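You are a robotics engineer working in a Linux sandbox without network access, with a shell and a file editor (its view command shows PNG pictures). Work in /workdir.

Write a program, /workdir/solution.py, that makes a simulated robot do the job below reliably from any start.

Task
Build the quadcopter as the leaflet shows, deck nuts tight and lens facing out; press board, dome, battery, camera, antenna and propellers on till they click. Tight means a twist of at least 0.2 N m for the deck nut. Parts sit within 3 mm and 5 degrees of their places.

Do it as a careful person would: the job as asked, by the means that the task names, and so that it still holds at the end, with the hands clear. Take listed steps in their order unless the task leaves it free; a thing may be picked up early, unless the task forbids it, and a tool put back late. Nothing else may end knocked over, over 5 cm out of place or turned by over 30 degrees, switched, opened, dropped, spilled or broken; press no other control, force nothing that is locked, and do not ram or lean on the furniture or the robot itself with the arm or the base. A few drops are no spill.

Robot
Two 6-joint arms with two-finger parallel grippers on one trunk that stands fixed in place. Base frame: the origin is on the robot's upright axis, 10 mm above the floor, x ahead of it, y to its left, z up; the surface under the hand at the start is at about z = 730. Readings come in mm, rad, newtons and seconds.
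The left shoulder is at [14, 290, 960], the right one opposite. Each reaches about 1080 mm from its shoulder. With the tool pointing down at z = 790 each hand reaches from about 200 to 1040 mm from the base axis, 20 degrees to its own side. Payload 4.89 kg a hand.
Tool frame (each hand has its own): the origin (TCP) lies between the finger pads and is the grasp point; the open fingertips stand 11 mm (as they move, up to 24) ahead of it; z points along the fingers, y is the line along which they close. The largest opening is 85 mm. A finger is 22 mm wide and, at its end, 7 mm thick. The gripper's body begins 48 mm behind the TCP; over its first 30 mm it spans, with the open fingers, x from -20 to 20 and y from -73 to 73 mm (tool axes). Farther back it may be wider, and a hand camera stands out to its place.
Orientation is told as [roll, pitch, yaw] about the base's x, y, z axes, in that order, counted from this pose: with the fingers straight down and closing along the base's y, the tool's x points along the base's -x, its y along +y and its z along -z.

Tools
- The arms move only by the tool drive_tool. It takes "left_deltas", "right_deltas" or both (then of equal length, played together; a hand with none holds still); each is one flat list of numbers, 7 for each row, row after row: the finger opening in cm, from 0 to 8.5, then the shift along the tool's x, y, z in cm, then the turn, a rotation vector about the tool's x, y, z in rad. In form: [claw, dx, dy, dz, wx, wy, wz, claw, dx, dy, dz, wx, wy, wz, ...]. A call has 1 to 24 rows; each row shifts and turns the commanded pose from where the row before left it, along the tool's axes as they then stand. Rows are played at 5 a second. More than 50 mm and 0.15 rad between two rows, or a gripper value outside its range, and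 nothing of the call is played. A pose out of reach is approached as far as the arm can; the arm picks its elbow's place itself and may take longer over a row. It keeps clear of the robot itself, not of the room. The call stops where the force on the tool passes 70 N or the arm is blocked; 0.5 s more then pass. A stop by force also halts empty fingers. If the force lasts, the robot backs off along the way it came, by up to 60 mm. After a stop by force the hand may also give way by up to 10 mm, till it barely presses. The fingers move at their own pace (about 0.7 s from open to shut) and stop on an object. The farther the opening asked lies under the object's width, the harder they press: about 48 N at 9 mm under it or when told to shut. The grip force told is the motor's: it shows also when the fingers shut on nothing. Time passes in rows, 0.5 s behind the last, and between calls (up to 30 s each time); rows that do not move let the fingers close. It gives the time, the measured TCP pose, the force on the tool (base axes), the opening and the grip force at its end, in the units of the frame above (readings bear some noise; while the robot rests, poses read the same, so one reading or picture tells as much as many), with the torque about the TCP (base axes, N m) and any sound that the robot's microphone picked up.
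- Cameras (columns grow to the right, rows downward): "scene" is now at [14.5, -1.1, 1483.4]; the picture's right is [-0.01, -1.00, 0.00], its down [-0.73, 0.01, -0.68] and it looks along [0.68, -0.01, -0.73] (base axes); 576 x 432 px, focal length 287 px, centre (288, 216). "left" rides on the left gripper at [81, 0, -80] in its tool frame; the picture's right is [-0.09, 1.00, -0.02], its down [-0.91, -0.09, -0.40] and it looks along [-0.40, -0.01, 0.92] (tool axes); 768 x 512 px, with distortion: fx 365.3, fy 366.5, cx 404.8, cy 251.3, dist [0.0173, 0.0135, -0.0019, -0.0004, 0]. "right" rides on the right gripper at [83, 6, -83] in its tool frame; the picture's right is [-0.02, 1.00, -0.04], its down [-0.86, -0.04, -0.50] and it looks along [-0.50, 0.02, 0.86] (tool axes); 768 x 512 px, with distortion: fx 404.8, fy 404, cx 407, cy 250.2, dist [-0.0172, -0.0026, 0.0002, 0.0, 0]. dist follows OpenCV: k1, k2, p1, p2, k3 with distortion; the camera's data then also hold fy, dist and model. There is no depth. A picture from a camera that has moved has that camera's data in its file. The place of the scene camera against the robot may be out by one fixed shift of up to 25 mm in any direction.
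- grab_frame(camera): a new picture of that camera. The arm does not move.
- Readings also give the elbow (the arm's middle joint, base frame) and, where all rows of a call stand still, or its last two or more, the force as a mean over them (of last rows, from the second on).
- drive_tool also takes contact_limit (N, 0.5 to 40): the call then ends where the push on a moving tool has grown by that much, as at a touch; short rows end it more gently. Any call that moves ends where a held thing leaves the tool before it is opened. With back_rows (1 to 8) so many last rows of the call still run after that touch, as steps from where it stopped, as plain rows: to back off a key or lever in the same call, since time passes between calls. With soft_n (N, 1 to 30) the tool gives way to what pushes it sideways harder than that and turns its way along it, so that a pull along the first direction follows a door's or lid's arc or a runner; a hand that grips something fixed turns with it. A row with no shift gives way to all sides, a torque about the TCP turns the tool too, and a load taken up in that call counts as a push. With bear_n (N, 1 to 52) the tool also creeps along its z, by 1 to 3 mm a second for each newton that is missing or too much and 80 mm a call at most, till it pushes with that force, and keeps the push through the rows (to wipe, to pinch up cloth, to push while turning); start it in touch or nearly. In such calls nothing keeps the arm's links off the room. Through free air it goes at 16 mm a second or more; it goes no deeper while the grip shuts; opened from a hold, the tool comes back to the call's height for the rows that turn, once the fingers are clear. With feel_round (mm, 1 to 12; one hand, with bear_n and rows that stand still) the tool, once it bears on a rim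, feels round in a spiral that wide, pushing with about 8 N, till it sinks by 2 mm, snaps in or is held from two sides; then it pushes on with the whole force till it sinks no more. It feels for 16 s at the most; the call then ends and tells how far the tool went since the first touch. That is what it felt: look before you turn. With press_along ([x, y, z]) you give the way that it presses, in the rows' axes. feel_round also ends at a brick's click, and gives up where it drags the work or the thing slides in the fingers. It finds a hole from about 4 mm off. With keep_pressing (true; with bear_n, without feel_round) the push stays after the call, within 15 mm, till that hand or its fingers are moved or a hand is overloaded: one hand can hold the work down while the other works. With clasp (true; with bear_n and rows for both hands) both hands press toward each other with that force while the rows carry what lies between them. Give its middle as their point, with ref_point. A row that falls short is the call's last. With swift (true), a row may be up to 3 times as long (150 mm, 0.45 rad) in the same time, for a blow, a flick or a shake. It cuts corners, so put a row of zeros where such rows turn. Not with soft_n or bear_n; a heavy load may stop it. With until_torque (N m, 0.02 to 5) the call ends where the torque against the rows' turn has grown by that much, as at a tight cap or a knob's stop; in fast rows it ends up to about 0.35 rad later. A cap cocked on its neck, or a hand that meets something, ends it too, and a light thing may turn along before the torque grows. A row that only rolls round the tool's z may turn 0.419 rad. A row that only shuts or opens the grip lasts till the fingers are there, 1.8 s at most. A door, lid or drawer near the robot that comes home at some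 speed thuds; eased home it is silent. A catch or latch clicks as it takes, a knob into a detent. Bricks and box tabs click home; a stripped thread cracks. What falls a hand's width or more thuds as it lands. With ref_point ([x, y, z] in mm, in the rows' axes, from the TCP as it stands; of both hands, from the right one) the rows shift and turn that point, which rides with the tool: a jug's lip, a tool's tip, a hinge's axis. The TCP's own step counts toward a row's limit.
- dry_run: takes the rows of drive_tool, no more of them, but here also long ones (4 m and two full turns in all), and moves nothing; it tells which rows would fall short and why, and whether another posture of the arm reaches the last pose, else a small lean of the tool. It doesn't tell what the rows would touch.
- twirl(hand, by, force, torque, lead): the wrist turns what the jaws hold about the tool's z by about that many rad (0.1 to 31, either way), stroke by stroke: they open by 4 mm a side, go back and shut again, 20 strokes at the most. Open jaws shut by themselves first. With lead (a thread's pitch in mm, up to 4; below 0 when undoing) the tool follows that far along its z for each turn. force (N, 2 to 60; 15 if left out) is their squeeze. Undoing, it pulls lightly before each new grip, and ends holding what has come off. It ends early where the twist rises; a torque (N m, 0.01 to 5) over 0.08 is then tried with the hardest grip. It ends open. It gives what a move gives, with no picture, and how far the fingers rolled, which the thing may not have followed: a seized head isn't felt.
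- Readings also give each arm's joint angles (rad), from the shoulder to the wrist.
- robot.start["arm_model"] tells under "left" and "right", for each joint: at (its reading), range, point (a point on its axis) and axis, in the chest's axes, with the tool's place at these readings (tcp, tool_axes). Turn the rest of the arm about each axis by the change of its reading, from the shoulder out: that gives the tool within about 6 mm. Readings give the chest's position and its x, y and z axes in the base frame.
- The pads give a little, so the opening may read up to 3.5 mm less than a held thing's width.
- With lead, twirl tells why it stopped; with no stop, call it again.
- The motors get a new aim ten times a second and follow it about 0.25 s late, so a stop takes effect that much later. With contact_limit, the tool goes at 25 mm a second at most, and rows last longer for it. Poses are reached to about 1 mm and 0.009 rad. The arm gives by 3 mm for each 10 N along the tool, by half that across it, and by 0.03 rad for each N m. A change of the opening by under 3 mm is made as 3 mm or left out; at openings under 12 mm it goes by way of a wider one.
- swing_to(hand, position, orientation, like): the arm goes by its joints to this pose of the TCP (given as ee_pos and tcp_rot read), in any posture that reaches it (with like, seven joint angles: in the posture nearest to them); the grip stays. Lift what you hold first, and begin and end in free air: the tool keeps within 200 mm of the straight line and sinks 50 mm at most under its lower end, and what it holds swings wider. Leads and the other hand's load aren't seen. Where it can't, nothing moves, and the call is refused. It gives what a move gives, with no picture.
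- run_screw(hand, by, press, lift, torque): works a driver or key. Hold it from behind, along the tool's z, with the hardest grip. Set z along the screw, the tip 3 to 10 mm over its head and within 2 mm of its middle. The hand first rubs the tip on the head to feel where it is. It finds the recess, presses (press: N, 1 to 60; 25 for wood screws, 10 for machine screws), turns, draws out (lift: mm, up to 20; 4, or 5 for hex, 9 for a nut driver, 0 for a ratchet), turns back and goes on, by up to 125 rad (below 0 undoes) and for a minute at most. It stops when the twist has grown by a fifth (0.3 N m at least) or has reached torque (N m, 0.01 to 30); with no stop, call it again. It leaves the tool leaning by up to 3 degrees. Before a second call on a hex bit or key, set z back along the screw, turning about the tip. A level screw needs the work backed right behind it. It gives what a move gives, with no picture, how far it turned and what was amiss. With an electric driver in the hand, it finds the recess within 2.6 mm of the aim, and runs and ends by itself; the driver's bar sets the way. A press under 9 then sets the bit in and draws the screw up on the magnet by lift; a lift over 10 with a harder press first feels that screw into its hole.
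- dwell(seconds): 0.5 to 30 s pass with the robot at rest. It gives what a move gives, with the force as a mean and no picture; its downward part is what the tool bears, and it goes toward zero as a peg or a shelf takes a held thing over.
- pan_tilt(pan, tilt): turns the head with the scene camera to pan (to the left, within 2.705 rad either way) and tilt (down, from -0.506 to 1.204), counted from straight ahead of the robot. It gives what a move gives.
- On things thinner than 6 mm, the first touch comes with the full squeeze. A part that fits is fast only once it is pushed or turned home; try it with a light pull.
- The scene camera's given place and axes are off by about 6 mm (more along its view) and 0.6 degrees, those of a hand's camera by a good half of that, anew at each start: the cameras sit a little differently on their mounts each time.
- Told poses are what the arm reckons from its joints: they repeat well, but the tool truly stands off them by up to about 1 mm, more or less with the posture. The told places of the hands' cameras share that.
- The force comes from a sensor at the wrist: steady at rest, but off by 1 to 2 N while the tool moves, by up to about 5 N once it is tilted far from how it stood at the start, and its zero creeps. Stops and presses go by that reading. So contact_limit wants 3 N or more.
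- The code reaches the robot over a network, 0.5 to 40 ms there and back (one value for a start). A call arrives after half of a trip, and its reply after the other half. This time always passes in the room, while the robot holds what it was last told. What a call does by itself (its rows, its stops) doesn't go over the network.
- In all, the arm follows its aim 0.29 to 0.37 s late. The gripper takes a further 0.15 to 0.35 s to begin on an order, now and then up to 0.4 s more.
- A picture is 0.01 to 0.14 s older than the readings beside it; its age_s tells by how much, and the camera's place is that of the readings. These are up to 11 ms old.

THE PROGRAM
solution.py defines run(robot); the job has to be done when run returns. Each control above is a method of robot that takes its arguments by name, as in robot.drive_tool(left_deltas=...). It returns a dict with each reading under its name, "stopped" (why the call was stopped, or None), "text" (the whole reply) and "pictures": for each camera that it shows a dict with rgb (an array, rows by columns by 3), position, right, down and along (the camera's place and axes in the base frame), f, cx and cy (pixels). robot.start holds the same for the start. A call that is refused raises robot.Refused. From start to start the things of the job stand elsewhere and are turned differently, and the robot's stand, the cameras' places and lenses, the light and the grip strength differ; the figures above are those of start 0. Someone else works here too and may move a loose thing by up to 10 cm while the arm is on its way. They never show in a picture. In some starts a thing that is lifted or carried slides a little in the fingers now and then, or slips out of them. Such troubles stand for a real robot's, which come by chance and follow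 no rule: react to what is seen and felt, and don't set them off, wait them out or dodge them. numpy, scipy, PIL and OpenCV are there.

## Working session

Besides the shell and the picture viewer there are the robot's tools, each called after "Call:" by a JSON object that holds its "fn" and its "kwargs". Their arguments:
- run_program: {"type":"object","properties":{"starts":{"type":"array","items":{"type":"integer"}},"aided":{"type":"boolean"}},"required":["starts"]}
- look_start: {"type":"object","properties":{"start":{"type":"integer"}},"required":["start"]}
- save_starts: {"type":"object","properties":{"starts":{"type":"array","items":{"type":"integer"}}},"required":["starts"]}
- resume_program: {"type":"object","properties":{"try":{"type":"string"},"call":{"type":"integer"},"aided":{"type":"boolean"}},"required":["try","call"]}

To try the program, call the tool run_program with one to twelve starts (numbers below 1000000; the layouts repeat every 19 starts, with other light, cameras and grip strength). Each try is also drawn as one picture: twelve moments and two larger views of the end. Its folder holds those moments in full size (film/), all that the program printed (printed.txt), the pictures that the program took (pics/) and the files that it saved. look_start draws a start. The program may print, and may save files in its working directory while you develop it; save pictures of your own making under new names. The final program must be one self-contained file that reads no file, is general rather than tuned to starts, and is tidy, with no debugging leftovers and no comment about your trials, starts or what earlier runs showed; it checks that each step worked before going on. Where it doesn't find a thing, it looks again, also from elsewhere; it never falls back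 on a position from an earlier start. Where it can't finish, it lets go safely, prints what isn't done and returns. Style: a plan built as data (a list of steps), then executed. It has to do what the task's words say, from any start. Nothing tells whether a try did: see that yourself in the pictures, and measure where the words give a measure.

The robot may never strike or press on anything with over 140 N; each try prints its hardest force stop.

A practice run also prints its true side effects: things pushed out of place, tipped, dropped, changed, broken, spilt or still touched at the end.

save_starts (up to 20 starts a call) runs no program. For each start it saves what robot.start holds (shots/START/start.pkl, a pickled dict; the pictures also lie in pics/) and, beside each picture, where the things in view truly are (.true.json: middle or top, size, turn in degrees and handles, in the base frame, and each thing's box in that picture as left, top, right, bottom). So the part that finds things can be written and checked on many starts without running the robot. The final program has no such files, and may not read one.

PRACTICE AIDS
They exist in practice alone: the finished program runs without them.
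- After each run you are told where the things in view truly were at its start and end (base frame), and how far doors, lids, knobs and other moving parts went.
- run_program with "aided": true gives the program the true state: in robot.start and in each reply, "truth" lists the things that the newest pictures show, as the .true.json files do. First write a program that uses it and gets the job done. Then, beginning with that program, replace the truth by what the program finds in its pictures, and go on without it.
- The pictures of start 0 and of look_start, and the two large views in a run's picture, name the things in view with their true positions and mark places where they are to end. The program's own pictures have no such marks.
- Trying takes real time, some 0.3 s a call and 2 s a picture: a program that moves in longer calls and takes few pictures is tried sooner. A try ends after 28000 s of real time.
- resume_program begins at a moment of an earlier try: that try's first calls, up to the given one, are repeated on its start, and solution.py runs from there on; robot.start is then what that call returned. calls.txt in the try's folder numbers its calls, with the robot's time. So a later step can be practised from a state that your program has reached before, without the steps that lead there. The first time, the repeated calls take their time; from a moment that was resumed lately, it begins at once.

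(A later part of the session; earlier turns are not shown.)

View /workdir/v/m1.png

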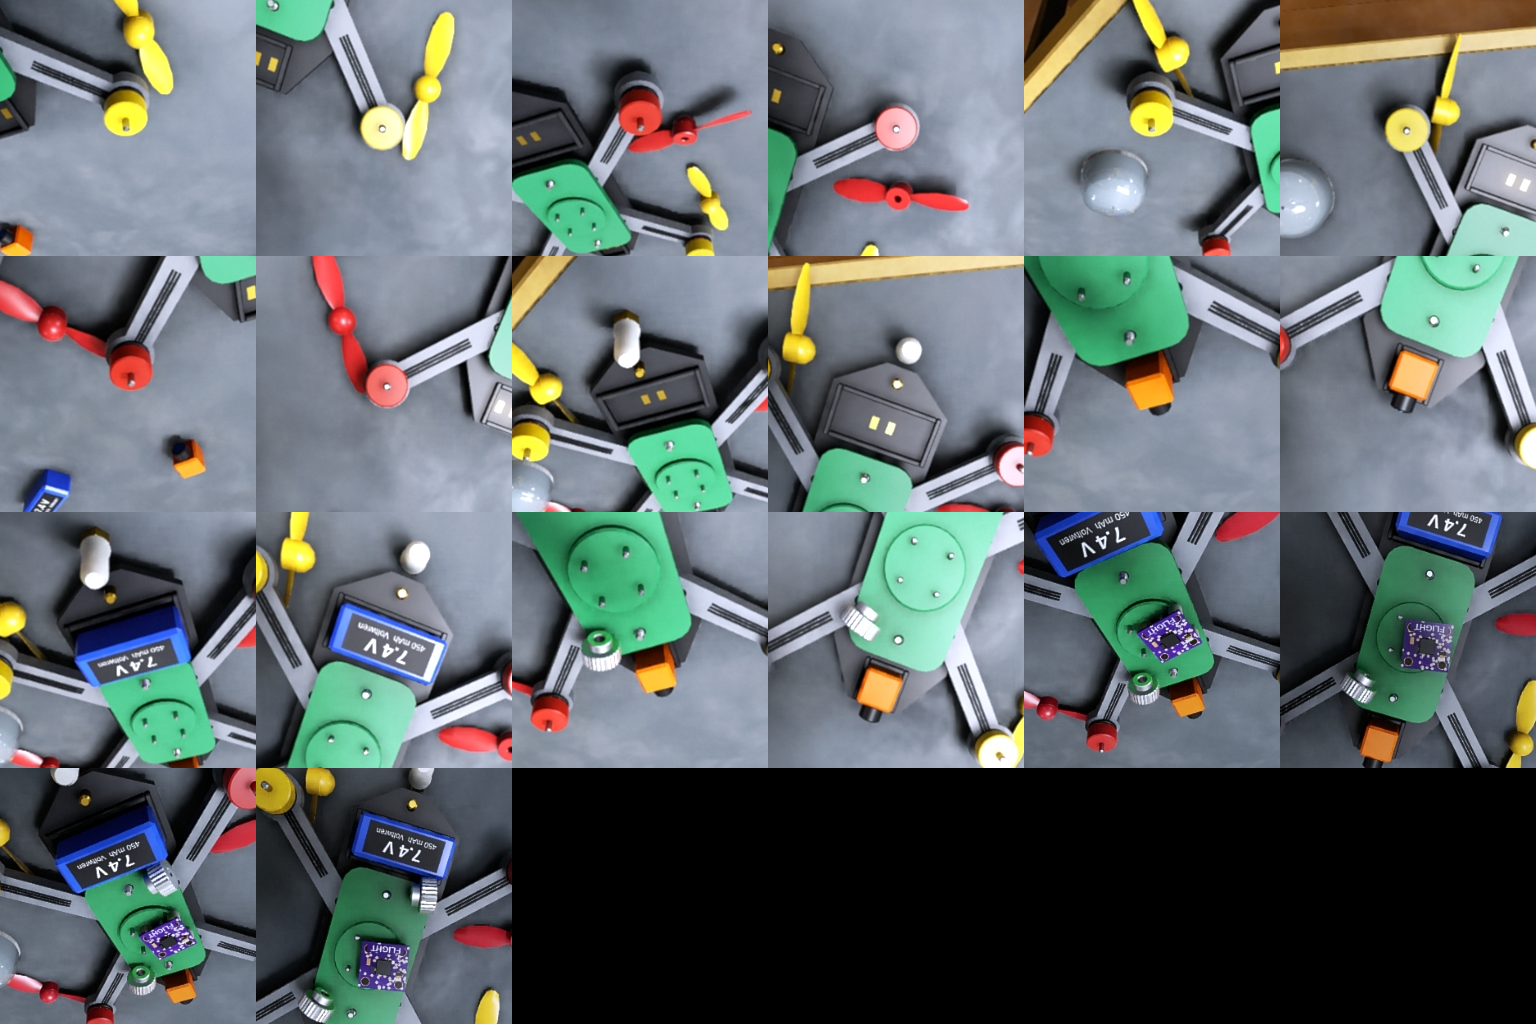

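```bash
cd /workdir && ls && wc -l src/* dev/*.py && cat src/a_geom.py src/b_parts.py
```

```text
bak_src_1
dev
pics
runs
shots
solution.py
src
start0
v
   166 src/a_geom.py
   123 src/b_parts.py
   213 src/c_view.py
    68 src/d_table.py
   259 src/e_find.py
   228 src/f_hand.py
   345 src/g_handle.py
   282 src/h_build.py
    60 src/i_plan.py
    36 dev/base0.py
     9 dev/build.py
    39 dev/cal0.py
    72 dev/dbg.py
     8 dev/drops.py
    35 dev/exp1.py
    33 dev/exp2.py
    25 dev/exp3.py
    17 dev/exp4.py
    22 dev/exp5.py
    41 dev/load.py
    13 dev/m2.py
    44 dev/measure.py
    37 dev/models_p.py
     9 dev/mont.py
    10 dev/o1.py
    22 dev/ortho0.py
    16 dev/p1.py
    25 dev/p2.py
    14 dev/p3.py
     8 dev/see.py
    81 dev/t1.py
    41 dev/t2.py
     9 dev/t3.py
    10 dev/tab.py
    15 dev/tools.py
  2435 total
import itertools
from dataclasses import dataclass, field, replace
from functools import cache

import cv2
import numpy as np
from scipy.spatial import ConvexHull
from scipy.spatial.transform import Rotation

# ----------------------------------------------------------------------------
# Poses: 4 x 4 matrices, in mm and rad
# ----------------------------------------------------------------------------


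def shift(x=0.0, y=0.0, z=0.0):
    pose = np.eye(4)
    pose[:3, 3] = x, y, z
    return pose


def turn(x=0.0, y=0.0, z=0.0):
    pose = np.eye(4)
    pose[:3, :3] = cv2.Rodrigues(np.array([x, y, z], float))[0]
    return pose


def nudge(six):
    """The pose for a shift and a rotation vector."""
    return shift(*six[:3]) @ turn(*six[3:6])


def inverse(pose):
    back = np.eye(4)
    back[:3, :3] = pose[:3, :3].T
    back[:3, 3] = -back[:3, :3] @ pose[:3, 3]
    return back


def apply(pose, points):
    return np.asarray(points, float) @ pose[:3, :3].T + pose[:3, 3]


def rotvec(pose):
    return Rotation.from_matrix(pose[:3, :3]).as_rotvec()


def apart(a, b):
    """Distance and angle between two poses."""
    step = inverse(a) @ b
    return norm(step[:3, 3]), norm(rotvec(step))


def heading(pose):
    return float(np.arctan2(pose[1, 0], pose[0, 0]))


def tilt(pose):
    return float(np.arccos(np.clip(pose[2, 2], -1, 1)))


def wrap(angle):
    return (angle + np.pi) % (2 * np.pi) - np.pi


def norm(vector):
    return np.linalg.norm(vector, axis=-1)


def unit(vector):
    return vector / np.maximum(norm(vector), 1e-9)[..., None]


# ----------------------------------------------------------------------------
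# Shapes: unions of convex solids, with points sampled along their edges
# ----------------------------------------------------------------------------


def ring(radius, z=0.0, at=(0.0, 0.0), sides=24):
    angle = np.arange(sides) * 2 * np.pi / sides
    return np.c_[at[0] + radius * np.cos(angle), at[1] + radius * np.sin(angle), np.full(sides, z)]


def oblong(half_x, half_y, z=0.0, at=(0.0, 0.0)):
    return np.array([[at[0] + i * half_x, at[1] + j * half_y, z] for i, j in ((1, 1), (-1, 1), (-1, -1), (1, -1))])


def lathe(profile, at=(0.0, 0.0), sides=24):
    return np.vstack([ring(radius, z, at, sides) for radius, z in profile])


def slab(outline, bottom, top):
    return np.array([[x, y, z] for z in (bottom, top) for x, y in outline])


def block(half_x, half_y, bottom, top, at=(0.0, 0.0), bevel=0.0):
    if not bevel:
        return np.vstack([oblong(half_x, half_y, z, at) for z in (bottom, top)])
    faces = [oblong(half_x - bevel, half_y - bevel, z, at) for z in (bottom, top)]
    for z in (bottom + bevel, top - bevel):
        faces += [oblong(half_x, half_y - bevel, z, at), oblong(half_x - bevel, half_y, z, at)]
    return np.vstack(faces)


def mirrored(outline):
    return list(outline) + [(x, -y) for x, y in outline]


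class Shape:
    """Convex solids (each given by its corners), marks (closed outlines, anticlockwise, on a face or inside
    a clear solid) and dim solids, whose edges do not show in pictures."""

    def __init__(self, solids, marks=(), dim=(), scale=1.0, pitch=1.5):
        self.solids = [scale * np.asarray(corners, float) for corners in [*solids, *dim]]
        self.corners = np.vstack(self.solids + [scale * np.asarray(mark, float) for mark in marks])
        edges, planes, first = [], [], 0
        for index, corners in enumerate(self.solids):
            hull = ConvexHull(corners)
            planes.append(np.unique(hull.equations.round(4), axis=0))
            for face, neighbours in enumerate(hull.neighbors):
                for opposite, other in enumerate(neighbours):
                    left, right = hull.equations[face, :3], hull.equations[other, :3]
                    if face < other and left @ right < 0.9995:
                        a, b = np.delete(hull.simplices[face], opposite) + first
                        edges.append((a, b, left, right, left @ right < 0.8, index))
            first += len(corners)
        for index, mark in enumerate(marks, len(self.solids)):
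            normal = unit(np.cross(mark[1] - mark[0], mark[2] - mark[1]))
            edges += [(first + k, first + (k + 1) % len(mark), normal, normal, True, index) for k in range(len(mark))]
            first += len(mark)
        a, b, left, right, sharp, owner = (np.array(column) for column in zip(*edges))
        count = np.maximum(1, np.round(norm(self.corners[a] - self.corners[b]) / pitch)).astype(int)
        edge = np.repeat(np.arange(len(count)), count)
        self.ends = a[edge], b[edge], np.concatenate([(np.arange(n) + 0.5) / n for n in count])[:, None]
        span = self.corners[b[edge]] - self.corners[a[edge]]
        self.points = self.corners[a[edge]] + self.ends[2] * span
        self.tangents = unit(span)
        self.weights = np.sqrt(norm(span) / count[edge] / pitch)
        self.left, self.right, self.sharp, self.owner = left[edge], right[edge], sharp[edge], owner[edge]
        self.shown = (self.owner < len(solids)) | (self.owner >= len(self.solids))
        self.planes = np.vstack(planes)
        self.firsts = np.cumsum([0] + [len(p) for p in planes[:-1]])
        self.inner = (self.owner >= len(self.solids)) & (self.distance(self.points) < -0.3)
        self.middle = (self.corners.min(0) + self.corners.max(0)) / 2
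        self.radius = float(norm(self.corners - self.middle).max())

    def hides(self, points, eye, swell):
        """Which points lie behind the shape, grown by swell, as seen from the eye (all in its own axes)."""
        normals = self.planes[:, :3].T.astype(np.float32)
        height = points.astype(np.float32) @ normals + (self.planes[:, 3] - swell).astype(np.float32)
        rate = (eye - points).astype(np.float32) @ normals
        crossing = -height / np.where(np.abs(rate) < 1e-6, 1e-6, rate)
        enters = np.maximum.reduceat(np.where(rate < 0, crossing, 0), self.firsts, axis=1)
        leaves = np.minimum.reduceat(np.where(rate < 0, 1, crossing), self.firsts, axis=1)
        return (np.maximum(enters, 0) < leaves).any(axis=1)

    def distance(self, points):
        """How far the points lie outside the shape, at least."""
        height = points @ self.planes[:, :3].T + self.planes[:, 3]
        return np.maximum.reduceat(height, self.firsts, axis=1).min(axis=1)

    def seen_edges(self, eye):
        """Indices of the sampled points on creases and outlines that the eye sees."""
        sight = eye - self.points
        left, right = (sight * self.left).sum(1) > 0, (sight * self.right).sum(1) > 0
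        index = np.flatnonzero(self.shown & ((left != right) | (self.sharp & left)))
        return index[self.inner[index] | ~self.hides(self.points[index], eye, -0.12)]


# ----------------------------------------------------------------------------
# The kit at its nominal size; each part's axes stand upright as it sits when fitted
# ----------------------------------------------------------------------------

SIGNS = (1, -1)
CORNERS = tuple(itertools.product(SIGNS, SIGNS))
FRAME_TOP, ARM_TOP, DECK_TOP, BOSS_TOP, MOTOR_TOP = 14.0, 22.0, 27.0, 31.0, 38.2
HOLES_RADIUS, MOTOR_RADIUS = 30.5, 110.0
STUD_X, CAMERA_X, BATTERY_X, ANTENNA_X = 39.0, 68.0, -69.0, -95.0


def post(radius, bottom, top, at):
    return lathe([(radius, bottom), (radius, top - 0.9), (radius - 0.7, top)], at, 12)


def frame_solids():
    side = [(82, 16), (50, 35), (-85, 35), (-104, 9)]
    outline = side + [(x, -y) for x, y in side[::-1]]
    top = FRAME_TOP
    solids = [post(2.4, top, top + 7.5, np.array(corner) * radius / np.sqrt(2)) for radius in (23, 38) for corner in CORNERS]
    solids += [post(2.3, top, top + 18.5, (sign * STUD_X, 0)) for sign in SIGNS] + [post(3, top, top + 8, (ANTENNA_X, 0))]
    for x, half_x, half_y in ((CAMERA_X, 11.9, 11.9), (BATTERY_X, 13.9, 29.9)):
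        for sign in SIGNS:
            solids.append(block(0.95, half_y + 0.95, top, top + 4.8, (x + sign * half_x, 0)))
            solids.append(block(half_x + 0.95, 0.95, top, top + 4.8, (x, sign * half_y)))
    marks = [oblong(3.7, 2.2, top + 0.1, (x, sign * 5)) for x in (CAMERA_X, BATTERY_X) for sign in SIGNS]
    return solids, marks + [slab(outline, top, top)[:8]], [slab(outline, 0, top)]


def arm_solids():
    motor = (MOTOR_RADIUS - HOLES_RADIUS, 0)
    solids = [slab(mirrored([(-14.5, 8.05), (motor[0], 8.05)]), 0, 8), lathe([(14, 0), (14, 8)], motor, 32),
              lathe([(11.95, 9.4), (11.95, 23.2), (11, 24.2)], motor, 32), post(2, 24.2, 32, motor)]
    marks = [ring(2.7, 8, (sign * 7.5, 0), 12) for sign in SIGNS] + [oblong(22, 2.65, 8.3, (47.5, 0))]
    return solids, marks, [lathe([(5.5, -14), (7.2, 0)], motor, 12), lathe([(10.7, 8), (10.7, 9.4)], motor, 12)]


def plate_solids():
    outline = [(i * (39 + 12 * np.cos(t)), j * (16 + 12 * np.sin(t))) for i, j in CORNERS for t in np.linspace(0, np.pi / 2, 5)]
    solids = [slab(outline, 0, 5), lathe([(21.7, 5), (21.7, 8), (20.7, 9)], sides=40)]
    solids += [post(1.5, 9, 15, 10 * np.array(corner)) for corner in CORNERS]
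    return solids, [ring(2.75, 5, (sign * STUD_X, 0), 12) for sign in SIGNS], []


def nut_solids():
    return [lathe([(10.05, 5), (10.05, 14)], sides=40)], [ring(2.7, 14, sides=16)], [lathe([(5.8, 0), (5.8, 5)], sides=12)]


def board_solids():
    feet = [lathe([(4, 0), (4, 7)], 10 * np.array(corner), 16) for corner in CORNERS]
    return feet, [oblong(14, 14, 8.6)], [block(14, 14, 7, 8.6), block(4.2, 4.2, 8.6, 10.8)]


def dome_solids():
    shell = lathe([(24.9, 0), (24.9, 16), (21.7, 25.3), (17.3, 29.1), (12, 31.7), (1, 34)], sides=40)
    return [shell], [ring(20.25, 23.75, sides=40), ring(0.85, 34, sides=24)], []


def battery_solids():
    return [block(28.05, 12.05, 0, 21, bevel=2)], [oblong(22, 8.9, 21)], []


def camera_solids():
    lens = apply(shift(z=13) @ turn(y=np.pi / 2), lathe([(6, 10), (6, 19)], sides=20))
    return [block(10, 10, 0, 22, bevel=1.5), lens], [], []


def antenna_solids():
    return [lathe([(7.55, 0), (7.55, 8.6)], sides=6), lathe([(7.3, 8.6), (6.3, 14.5), (5.5, 17)]),
            lathe([(6.3, 10), (6.3, 29.9), (4, 34)])], [], []


def propeller_solids(hand):
    blade = []
    for x, half in ((7.6, 3.9), (18.3, 7.1), (28.5, 7.6), (38.7, 5.8), (44.9, 3)):
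        pitch = hand * (0.625 - 0.0098 * x)
        blade += [(x, sign * half * np.cos(pitch), 5 + sign * half * np.sin(pitch)) for sign in SIGNS]
        blade += [(x, 0, 5 + sign * 0.8) for sign in SIGNS]
    hub = lathe([(7.95, 0), (7.95, 10.1), (6.65, 13.3), (3.6, 15.4), (0.3, 16)])
    return [hub] + [apply(turn(z=angle), blade) for angle in (0, np.pi)], [], []


def tipped(*degrees):
    """Orientations, each tipped about x and y by a pair of angles."""
    return tuple(turn(x=np.radians(x)) @ turn(y=np.radians(y)) for x, y in degrees)


@dataclass(frozen=True, eq=False)
class Kind:
    name: str
    solids: tuple
    count: int
    folds: int  # it looks alike so many times in a turn about its z; 0 if it is round
    crisp: float  # its usual edge score
    tint: tuple  # hue, tolerance and least saturation of the patch by which it is spotted; empty if it is grey
    patch: tuple  # that patch's middle (x, z) in the part's axes, its area and its share of the part's outline
    grips: tuple  # from above: the fingertips' x and z, the width between them, and the hand's turn in degrees
    spare: tuple = ()  # more grips, good only for moving it about the table
    rests: tuple = tipped((0, 0))  # how it lies on the bare table
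    leans: tuple = ()  # how it may lie on other things


RED, YELLOW, ORANGE, GOLD = (355, 22, 0.22), (56, 14, 0.25), (24, 14, 0.35), (38, 16, 0.35)
GREEN, BLUE, PURPLE = (140, 45, 0.15), (222, 24, 0.25), (280, 35, 0.1)
ALL_ROUND = range(0, 180, 30)
FRAME = Kind("frame", frame_solids(), 1, 1, 0.42, (), (-11, 7, 13500, 0.9), ((-8, 3, 70, 0),))
RED_ARM = Kind("red arm", arm_solids(), 2, 1, 0.56, RED, (79.5, 23, 550, 0.14), ((12, 1, 16, 0),),
               ((48, -3, 16, 0),), tipped((0, -8.9)), tipped((0, 0)))
YELLOW_ARM = replace(RED_ARM, name="yellow arm", tint=YELLOW)
PLATE = Kind("deck plate", plate_solids(), 1, 2, 0.5, GREEN, (0, 5, 6000, 0.9), ((0, 0.8, 56, 0),),
             ((20, 0.8, 56, 0), (-20, 0.8, 56, 0)), leans=tipped((0, 12), (0, -12), (14, 0), (-14, 0)))
NUT = Kind("deck nut", nut_solids(), 2, 0, 0.6, (), (0, 8, 800, 0.9), tuple((0, 4, 20, angle) for angle in ALL_ROUND))
BOARD = Kind("board", board_solids(), 1, 4, 0.45, PURPLE, (0, 8, 800, 0.6), ((0, 1.5, 28, 0), (0, 1.5, 28, 90)))
DOME = Kind("dome", dome_solids(), 1, 0, 0.47, (), (0, 12, 3000, 0.9), tuple((0, 4, 50, angle) for angle in ALL_ROUND))
BATTERY = Kind("battery", battery_solids(), 1, 2, 0.6, BLUE, (0, 14, 1900, 0.7), ((0, 7, 56, 90),), ((0, 7, 24, 0),))
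CAMERA = Kind("camera", camera_solids(), 1, 1, 0.52, ORANGE, (0, 14, 650, 0.8), ((0, 7, 20, 0),))
ANTENNA = Kind("antenna", antenna_solids(), 1, 6, 0.54, GOLD, (0, 4.3, 170, 0.2), tuple((0, 17, 12.6, angle) for angle in ALL_ROUND),
               rests=tipped((0, 94), (0, 0)))
RED_PROPELLER = Kind("red propeller", propeller_solids(1), 2, 2, 0.64, RED, (0, 7, 1100, 0.9), ((0, 1, 16, 0),))
YELLOW_PROPELLER = replace(RED_PROPELLER, name="yellow propeller", solids=propeller_solids(-1), tint=YELLOW)
LOOSE = (PLATE, RED_ARM, YELLOW_ARM, RED_PROPELLER, YELLOW_PROPELLER, BATTERY, CAMERA, BOARD, NUT, DOME, ANTENNA)
```

```bash
cd /workdir && cat src/c_view.py src/d_table.py
```

```text
# ----------------------------------------------------------------------------
# Pictures, and fitting shapes to their edges
# ----------------------------------------------------------------------------


def sample(image, pixels, mode=cv2.INTER_LINEAR):
    """The image's values at pixels of any array shape; zero outside it."""
    flat = np.asarray(pixels, np.float32).reshape(-1, 2)
    padded = np.resize(flat, (-(-len(flat) // 1024), 1024, 2))
    values = cv2.remap(image, padded, None, mode).reshape(-1, *image.shape[2:])
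    return values[:len(flat)].reshape(pixels.shape[:-1] + image.shape[2:])


class View:
    """One picture with its camera's pose, and the bodies (shape, pose, swell) that block the sight."""

    def __init__(self, picture, correction=np.eye(4)):
        self.rgb = np.ascontiguousarray(picture["rgb"], np.float32)
        u, _, v = np.linalg.svd(np.column_stack([picture["right"], picture["down"], picture["along"]]))
        self.told = shift(*picture["position"])
        self.told[:3, :3] = u @ v
        self.pose = self.told @ correction
        self.focal = np.array([picture["f"], picture.get("fy", picture["f"])])
        self.centre = np.array([picture["cx"], picture["cy"]])
        self.lens = np.asarray(picture.get("dist", np.zeros(5)), float)
        self.blockers = []
        self.fields = {}

    @property
    def eye(self):
        return self.pose[:3, 3]

    def project(self, points, camera=None):
        local = apply(inverse(self.pose if camera is None else camera), points)
        depth = np.maximum(local[..., 2], 1.0)
        x, y = np.clip(local[..., 0] / depth, -1.6, 1.6), np.clip(local[..., 1] / depth, -1.2, 1.2)
        k1, k2, p1, p2, k3 = self.lens
        r2 = x * x + y * y
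        radial = 1 + r2 * (k1 + r2 * (k2 + r2 * k3))
        bent = (x * radial + 2 * p1 * x * y + p2 * (r2 + 2 * x * x), y * radial + p1 * (r2 + 2 * y * y) + 2 * p2 * x * y)
        return np.stack(bent, -1) * self.focal + self.centre

    def rays(self, pixels):
        straight = cv2.undistortPoints(((pixels - self.centre) / self.focal)[:, None], np.eye(3), self.lens)[:, 0]
        return np.c_[straight, np.ones(len(straight))] @ self.pose[:3, :3].T

    def sees(self, points, others=(), border=4):
        """Which points are inside the picture and not behind a blocker or one of the other bodies."""
        pixels = self.project(points)
        seen = ((pixels > border) & (pixels < np.array(self.rgb.shape[1::-1]) - 1 - border)).all(-1)
        for shape, pose, swell in [*self.blockers, *others]:
            if seen.any():
                back = inverse(pose)
                seen[seen] = ~shape.hides(apply(back, points[seen]), apply(back, self.eye), swell)
        return seen

    def open_sight(self):
        """For every fourth pixel, 1 where no blocker is in the way."""
        rows, columns = self.rgb.shape[:2]
        pixels = np.stack(np.meshgrid(np.arange(0, columns, 4), np.arange(0, rows, 4)), -1)
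        far = self.eye + 1000 * self.rays(pixels.reshape(-1, 2))
        return self.sees(far).reshape(pixels.shape[:2]).astype(np.float32)

    def edges_of(self, shape, pose, others=()):
        index = shape.seen_edges(apply(inverse(pose), self.eye))
        return index[self.sees(apply(pose, shape.points[index]), others)]

    def trace(self, shape, pose, index):
        """Pixels of a shape's edge points, and the edges' normals in the picture."""
        pixels = self.project(apply(pose, shape.points[index]))
        along = unit(self.project(apply(pose, shape.points[index] + 0.1 * shape.tangents[index])) - pixels)
        return pixels, np.c_[-along[:, 1], along[:, 0]]

    def edge_field(self, blur):
        """Cosine and sine of twice the edge normal's angle, scaled by the edge's (saturating) strength."""
        if blur not in self.fields:
            if blur:
                self.fields[blur] = cv2.GaussianBlur(self.edge_field(0), (0, 0), blur)
            else:
                smooth = cv2.GaussianBlur(self.rgb, (0, 0), 0.6)
                gx, gy = (cv2.Scharr(smooth, -1, dx, 1 - dx, scale=1 / 32) for dx in (1, 0))
                xx, xy, yy = (gx * gx).mean(2), (gx * gy).mean(2), (gy * gy).mean(2)
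                strength = xx + yy
                level = 0.5 * (strength + cv2.dilate(strength, np.ones((3, 3)))) + 25
                self.fields[0] = np.dstack([xx - yy, 2 * xy]) / level[..., None]
        return self.fields[blur]

    def agreement(self, pixels, normals, blur=0):
        """From -1 to 1: how well the picture's edges run along the given ones."""
        values = sample(self.edge_field(blur), pixels)
        return values[..., 0] * (normals[:, 0] ** 2 - normals[:, 1] ** 2) + values[..., 1] * 2 * normals.prod(1)

    def nearest_edges(self, pixels, normals, reach):
        """For each pixel, the offset along its normal to the likeliest edge, and a confidence from 0 to 1."""
        steps = np.arange(-reach - 1.5, reach + 1.75, 0.5)
        along = np.c_[normals[:, 1], -normals[:, 0]]
        grid = pixels[:, None] + normals[:, None] * steps[:, None]
        profile = sum(sample(self.rgb, grid + side * along[:, None], cv2.INTER_CUBIC) for side in (-1, 0, 1)) / 3
        slope = np.sqrt(((profile[:, 3:] - profile[:, :-3]) ** 2).mean(2)) / 1.5
        places = steps[1:-4] + 0.75
        before, peak, after = slope[:, :-2], slope[:, 1:-1], slope[:, 2:]
        merit = np.where((peak >= before) & (peak > after), np.sqrt(peak) * np.exp(-(places / reach) ** 2), 0)
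        best = np.arange(len(pixels)), merit.argmax(1)
        bend = np.minimum(before[best] + after[best] - 2 * peak[best], -1e-6)
        offset = places[best[1]] + 0.25 * np.clip((before[best] - after[best]) / bend, -1, 1)
        return offset, (merit[best] > 0) * peak[best] ** 2 / (peak[best] ** 2 + 64)


@dataclass
class Match:
    """Edge points of a shape, and the lines in one picture on which they should lie."""
    view: View
    index: np.ndarray
    points: np.ndarray
    targets: np.ndarray
    normals: np.ndarray
    weights: np.ndarray

    @classmethod
    def find(cls, view, shape, pose, reach, others=()):
        index = view.edges_of(shape, pose, others)
        if len(index) < 6:
            return None
        pixels, normals = view.trace(shape, pose, index)
        offset, confidence = view.nearest_edges(pixels, normals, reach)
        targets = pixels + offset[:, None] * normals
        return cls(view, index, shape.points[index], targets, normals, confidence * shape.weights[index])

    def misses(self, points, camera=None):
        return ((self.view.project(points, camera) - self.targets) * self.normals).sum(1)


def gauss_newton(misses, weights, guess, spread, slack):
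    """Minimise the misses (pixels), toning down those over the slack, with a prior of the given spread about zero."""
    for _ in range(3):
        miss = misses(guess)
        rates = np.column_stack([(misses(guess + 1e-4 * step) - miss) / 1e-4 for step in np.eye(len(guess))])
        trust = weights ** 2 / (1 + (miss / slack) ** 2)
        guess = guess - np.linalg.solve((rates.T * trust) @ rates + np.diag(spread ** -2.0), (rates.T * trust) @ miss + guess / spread ** 2)
    return guess


def about(pivot, six):
    """The motion that shifts along and turns about the pivot's axes."""
    return pivot @ nudge(six) @ inverse(pivot)


def pivot_of(shape, pose, axes=None):
    pivot = np.eye(4) if axes is None else axes.copy()
    pivot[:3, 3] = apply(pose, shape.middle)
    return pivot


def align(views, shape, pose, span, step, swing=0.0, others=(), axes=None):
    """Search a grid of shifts along the axes' x and y, and turns about their z, for the best edge agreement."""
    pivot = pivot_of(shape, pose, axes)
    offsets = np.arange(-np.ceil(span / step), np.ceil(span / step) + 1) * step
    grid = np.stack(np.meshgrid(offsets, offsets), -1).reshape(-1, 2).astype(np.float32)
    turns = int(np.ceil(swing * shape.radius / step / 1.5))
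    seen = [(view, view.edges_of(shape, pose, others)) for view in views]
    seen = [(view, index[::1 + len(index) // 300]) for view, index in seen if len(index) > 5]
    best = -np.inf, pose
    for angle in np.linspace(-swing, swing, 2 * turns + 1) if seen else ():
        turned = about(pivot, [0, 0, 0, 0, 0, angle]) @ pose
        total = 0
        for view, index in seen:
            pixels, normals = view.trace(shape, turned, index)
            points = apply(turned, shape.points[index])
            rates = np.stack([view.project(points + pivot[:3, k]) - pixels for k in (0, 1)]).astype(np.float32)
            moved = pixels.astype(np.float32) + np.tensordot(grid, rates, 1)
            blur = int(np.clip(round(0.45 * step * float(norm(rates).mean())), 0, 3))
            total = total + view.agreement(moved, normals, blur).sum(1)
        if total.max() > best[0]:
            best = total.max(), about(pivot, [*grid[total.argmax()], 0, 0, 0, angle]) @ pose
    return best[1]


def refine(views, bodies, spread, reaches=(3, 2, 1.5), others=(), axes=None, prior=None):
    """Move rigidly joined bodies (shape, pose) onto the pictures' edges and give the first one's pose.
    The spread is the uncertainty of the prior pose, along and about the axes."""
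    shape, pose = bodies[0]
    prior = pose if prior is None else prior
    pivot = pivot_of(shape, prior, axes)
    start = inverse(pivot) @ pose @ inverse(prior) @ pivot
    six = np.r_[start[:3, 3], rotvec(start)]
    bodies = [(body, prior @ inverse(pose) @ place) for body, place in bodies]
    spread = np.asarray(spread, float)
    for reach in reaches:
        moved = [(body, about(pivot, six) @ place, -0.1) for body, place in bodies]
        matches = [(Match.find(view, body, moved[k][1], reach, [*others, *moved[:k], *moved[k + 1:]]), place)
                   for view in views for k, (body, place) in enumerate(bodies)]
        matches = [(match, apply(place, match.points)) for match, place in matches if match]
        if not matches:
            break

        def misses(trial):
            motion = about(pivot, trial)
            return np.concatenate([match.misses(apply(motion, points)) for match, points in matches])

        six = gauss_newton(misses, np.concatenate([match.weights for match, _ in matches]), six, spread, reach / 3)
    return about(pivot, six) @ prior


def edge_score(views, shape, pose, others=()):
    """Mean agreement of the shape's visible edges with the pictures; zero if too little of it is in sight."""
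    values = []
    for view in views:
        index = view.edges_of(shape, pose, others)
        if len(index) > 12:
            values.append(view.agreement(*view.trace(shape, pose, index)))
    return float(np.concatenate(values).mean()) if values else 0.0


# ----------------------------------------------------------------------------
# The table top as a grid of cells
# ----------------------------------------------------------------------------

CELL = 2.0
GRID = np.stack(np.meshgrid(np.arange(260, 1020, CELL), np.arange(-780, 780, CELL), indexing="ij"), -1)


def disc(radius):
    return cv2.getStructuringElement(cv2.MORPH_ELLIPSE, (2 * round(radius / CELL) + 1,) * 2)


def morph(mask, operation, radius):
    return cv2.morphologyEx(mask.astype(np.uint8), operation, disc(radius)) > 0


def distances(mask):
    """How far each cell lies outside the mask; negative inside it."""
    outside, inside = (cv2.distanceTransform(part.astype(np.uint8), cv2.DIST_L2, 5) for part in (~mask, mask))
    return CELL * np.clip(outside - inside, -500, 500)


def cells(points):
    """Column and row in the grid."""
    return ((np.asarray(points)[..., :2] - GRID[0, 0]) / CELL)[..., ::-1]


def paint(layer, points, value=1):
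    """Fill the convex outline of the points."""
    cv2.fillConvexPoly(layer, cv2.convexHull(np.int32(cells(points).round())), value)
    return layer


def patches(mask, least, most=np.inf):
    """The places of the cells of each connected patch whose area lies between the bounds."""
    _, labels, stats, _ = cv2.connectedComponentsWithStats(mask.astype(np.uint8), connectivity=4)
    areas = stats[:, cv2.CC_STAT_AREA] * CELL ** 2
    return [labels == k for k in np.flatnonzero((areas > least) & (areas < most)) if k]


class Sheet:
    """A picture laid flat on the table, its colours balanced against the grey of the mat."""

    def __init__(self, view, z):
        self.view, self.z = view, z
        points = np.dstack([GRID, np.full(GRID.shape[:2], z)])
        pixels = view.project(points)
        steep = norm(GRID - view.eye[:2]) < 1.6 * (view.eye[2] - z)
        self.seen = steep & (sample(view.open_sight(), pixels / 4) > 0.99)
        rgb = sample(cv2.GaussianBlur(view.rgb, (0, 0), 0.9), pixels) + 4
        greyish = self.seen & (rgb.min(2) > np.maximum(50, 0.75 * rgb.max(2)))
        rgb /= np.median(rgb[greyish], axis=0) if greyish.any() else 128
        self.hue, self.saturation, self.light = cv2.split(cv2.cvtColor(rgb, cv2.COLOR_RGB2HSV))
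        level = np.log(rgb.mean(2))
        slope = np.hypot(*(cv2.Sobel(level, -1, dx, 1 - dx, scale=1 / 8) for dx in (1, 0)))
        self.marked = self.seen & ((self.saturation > 0.09) | (slope > 0.06))
        plain = patches(morph(self.seen & ~self.marked, cv2.MORPH_OPEN, 6), 0)
        self.bare = max(plain, key=np.sum, default=np.zeros_like(self.seen))

    def tinted(self, hue, width, saturation):
        return self.seen & (np.abs((self.hue - hue + 180) % 360 - 180) < width) & (self.saturation > saturation) & (self.light > 0.3)

    def place(self, patch, height):
        """Where the middle of a patch lies if it shows something at that height."""
        eye = self.view.eye
        return eye[:2] + (GRID[patch].mean(0) - eye[:2]) * (1 - height / (eye[2] - self.z))
```

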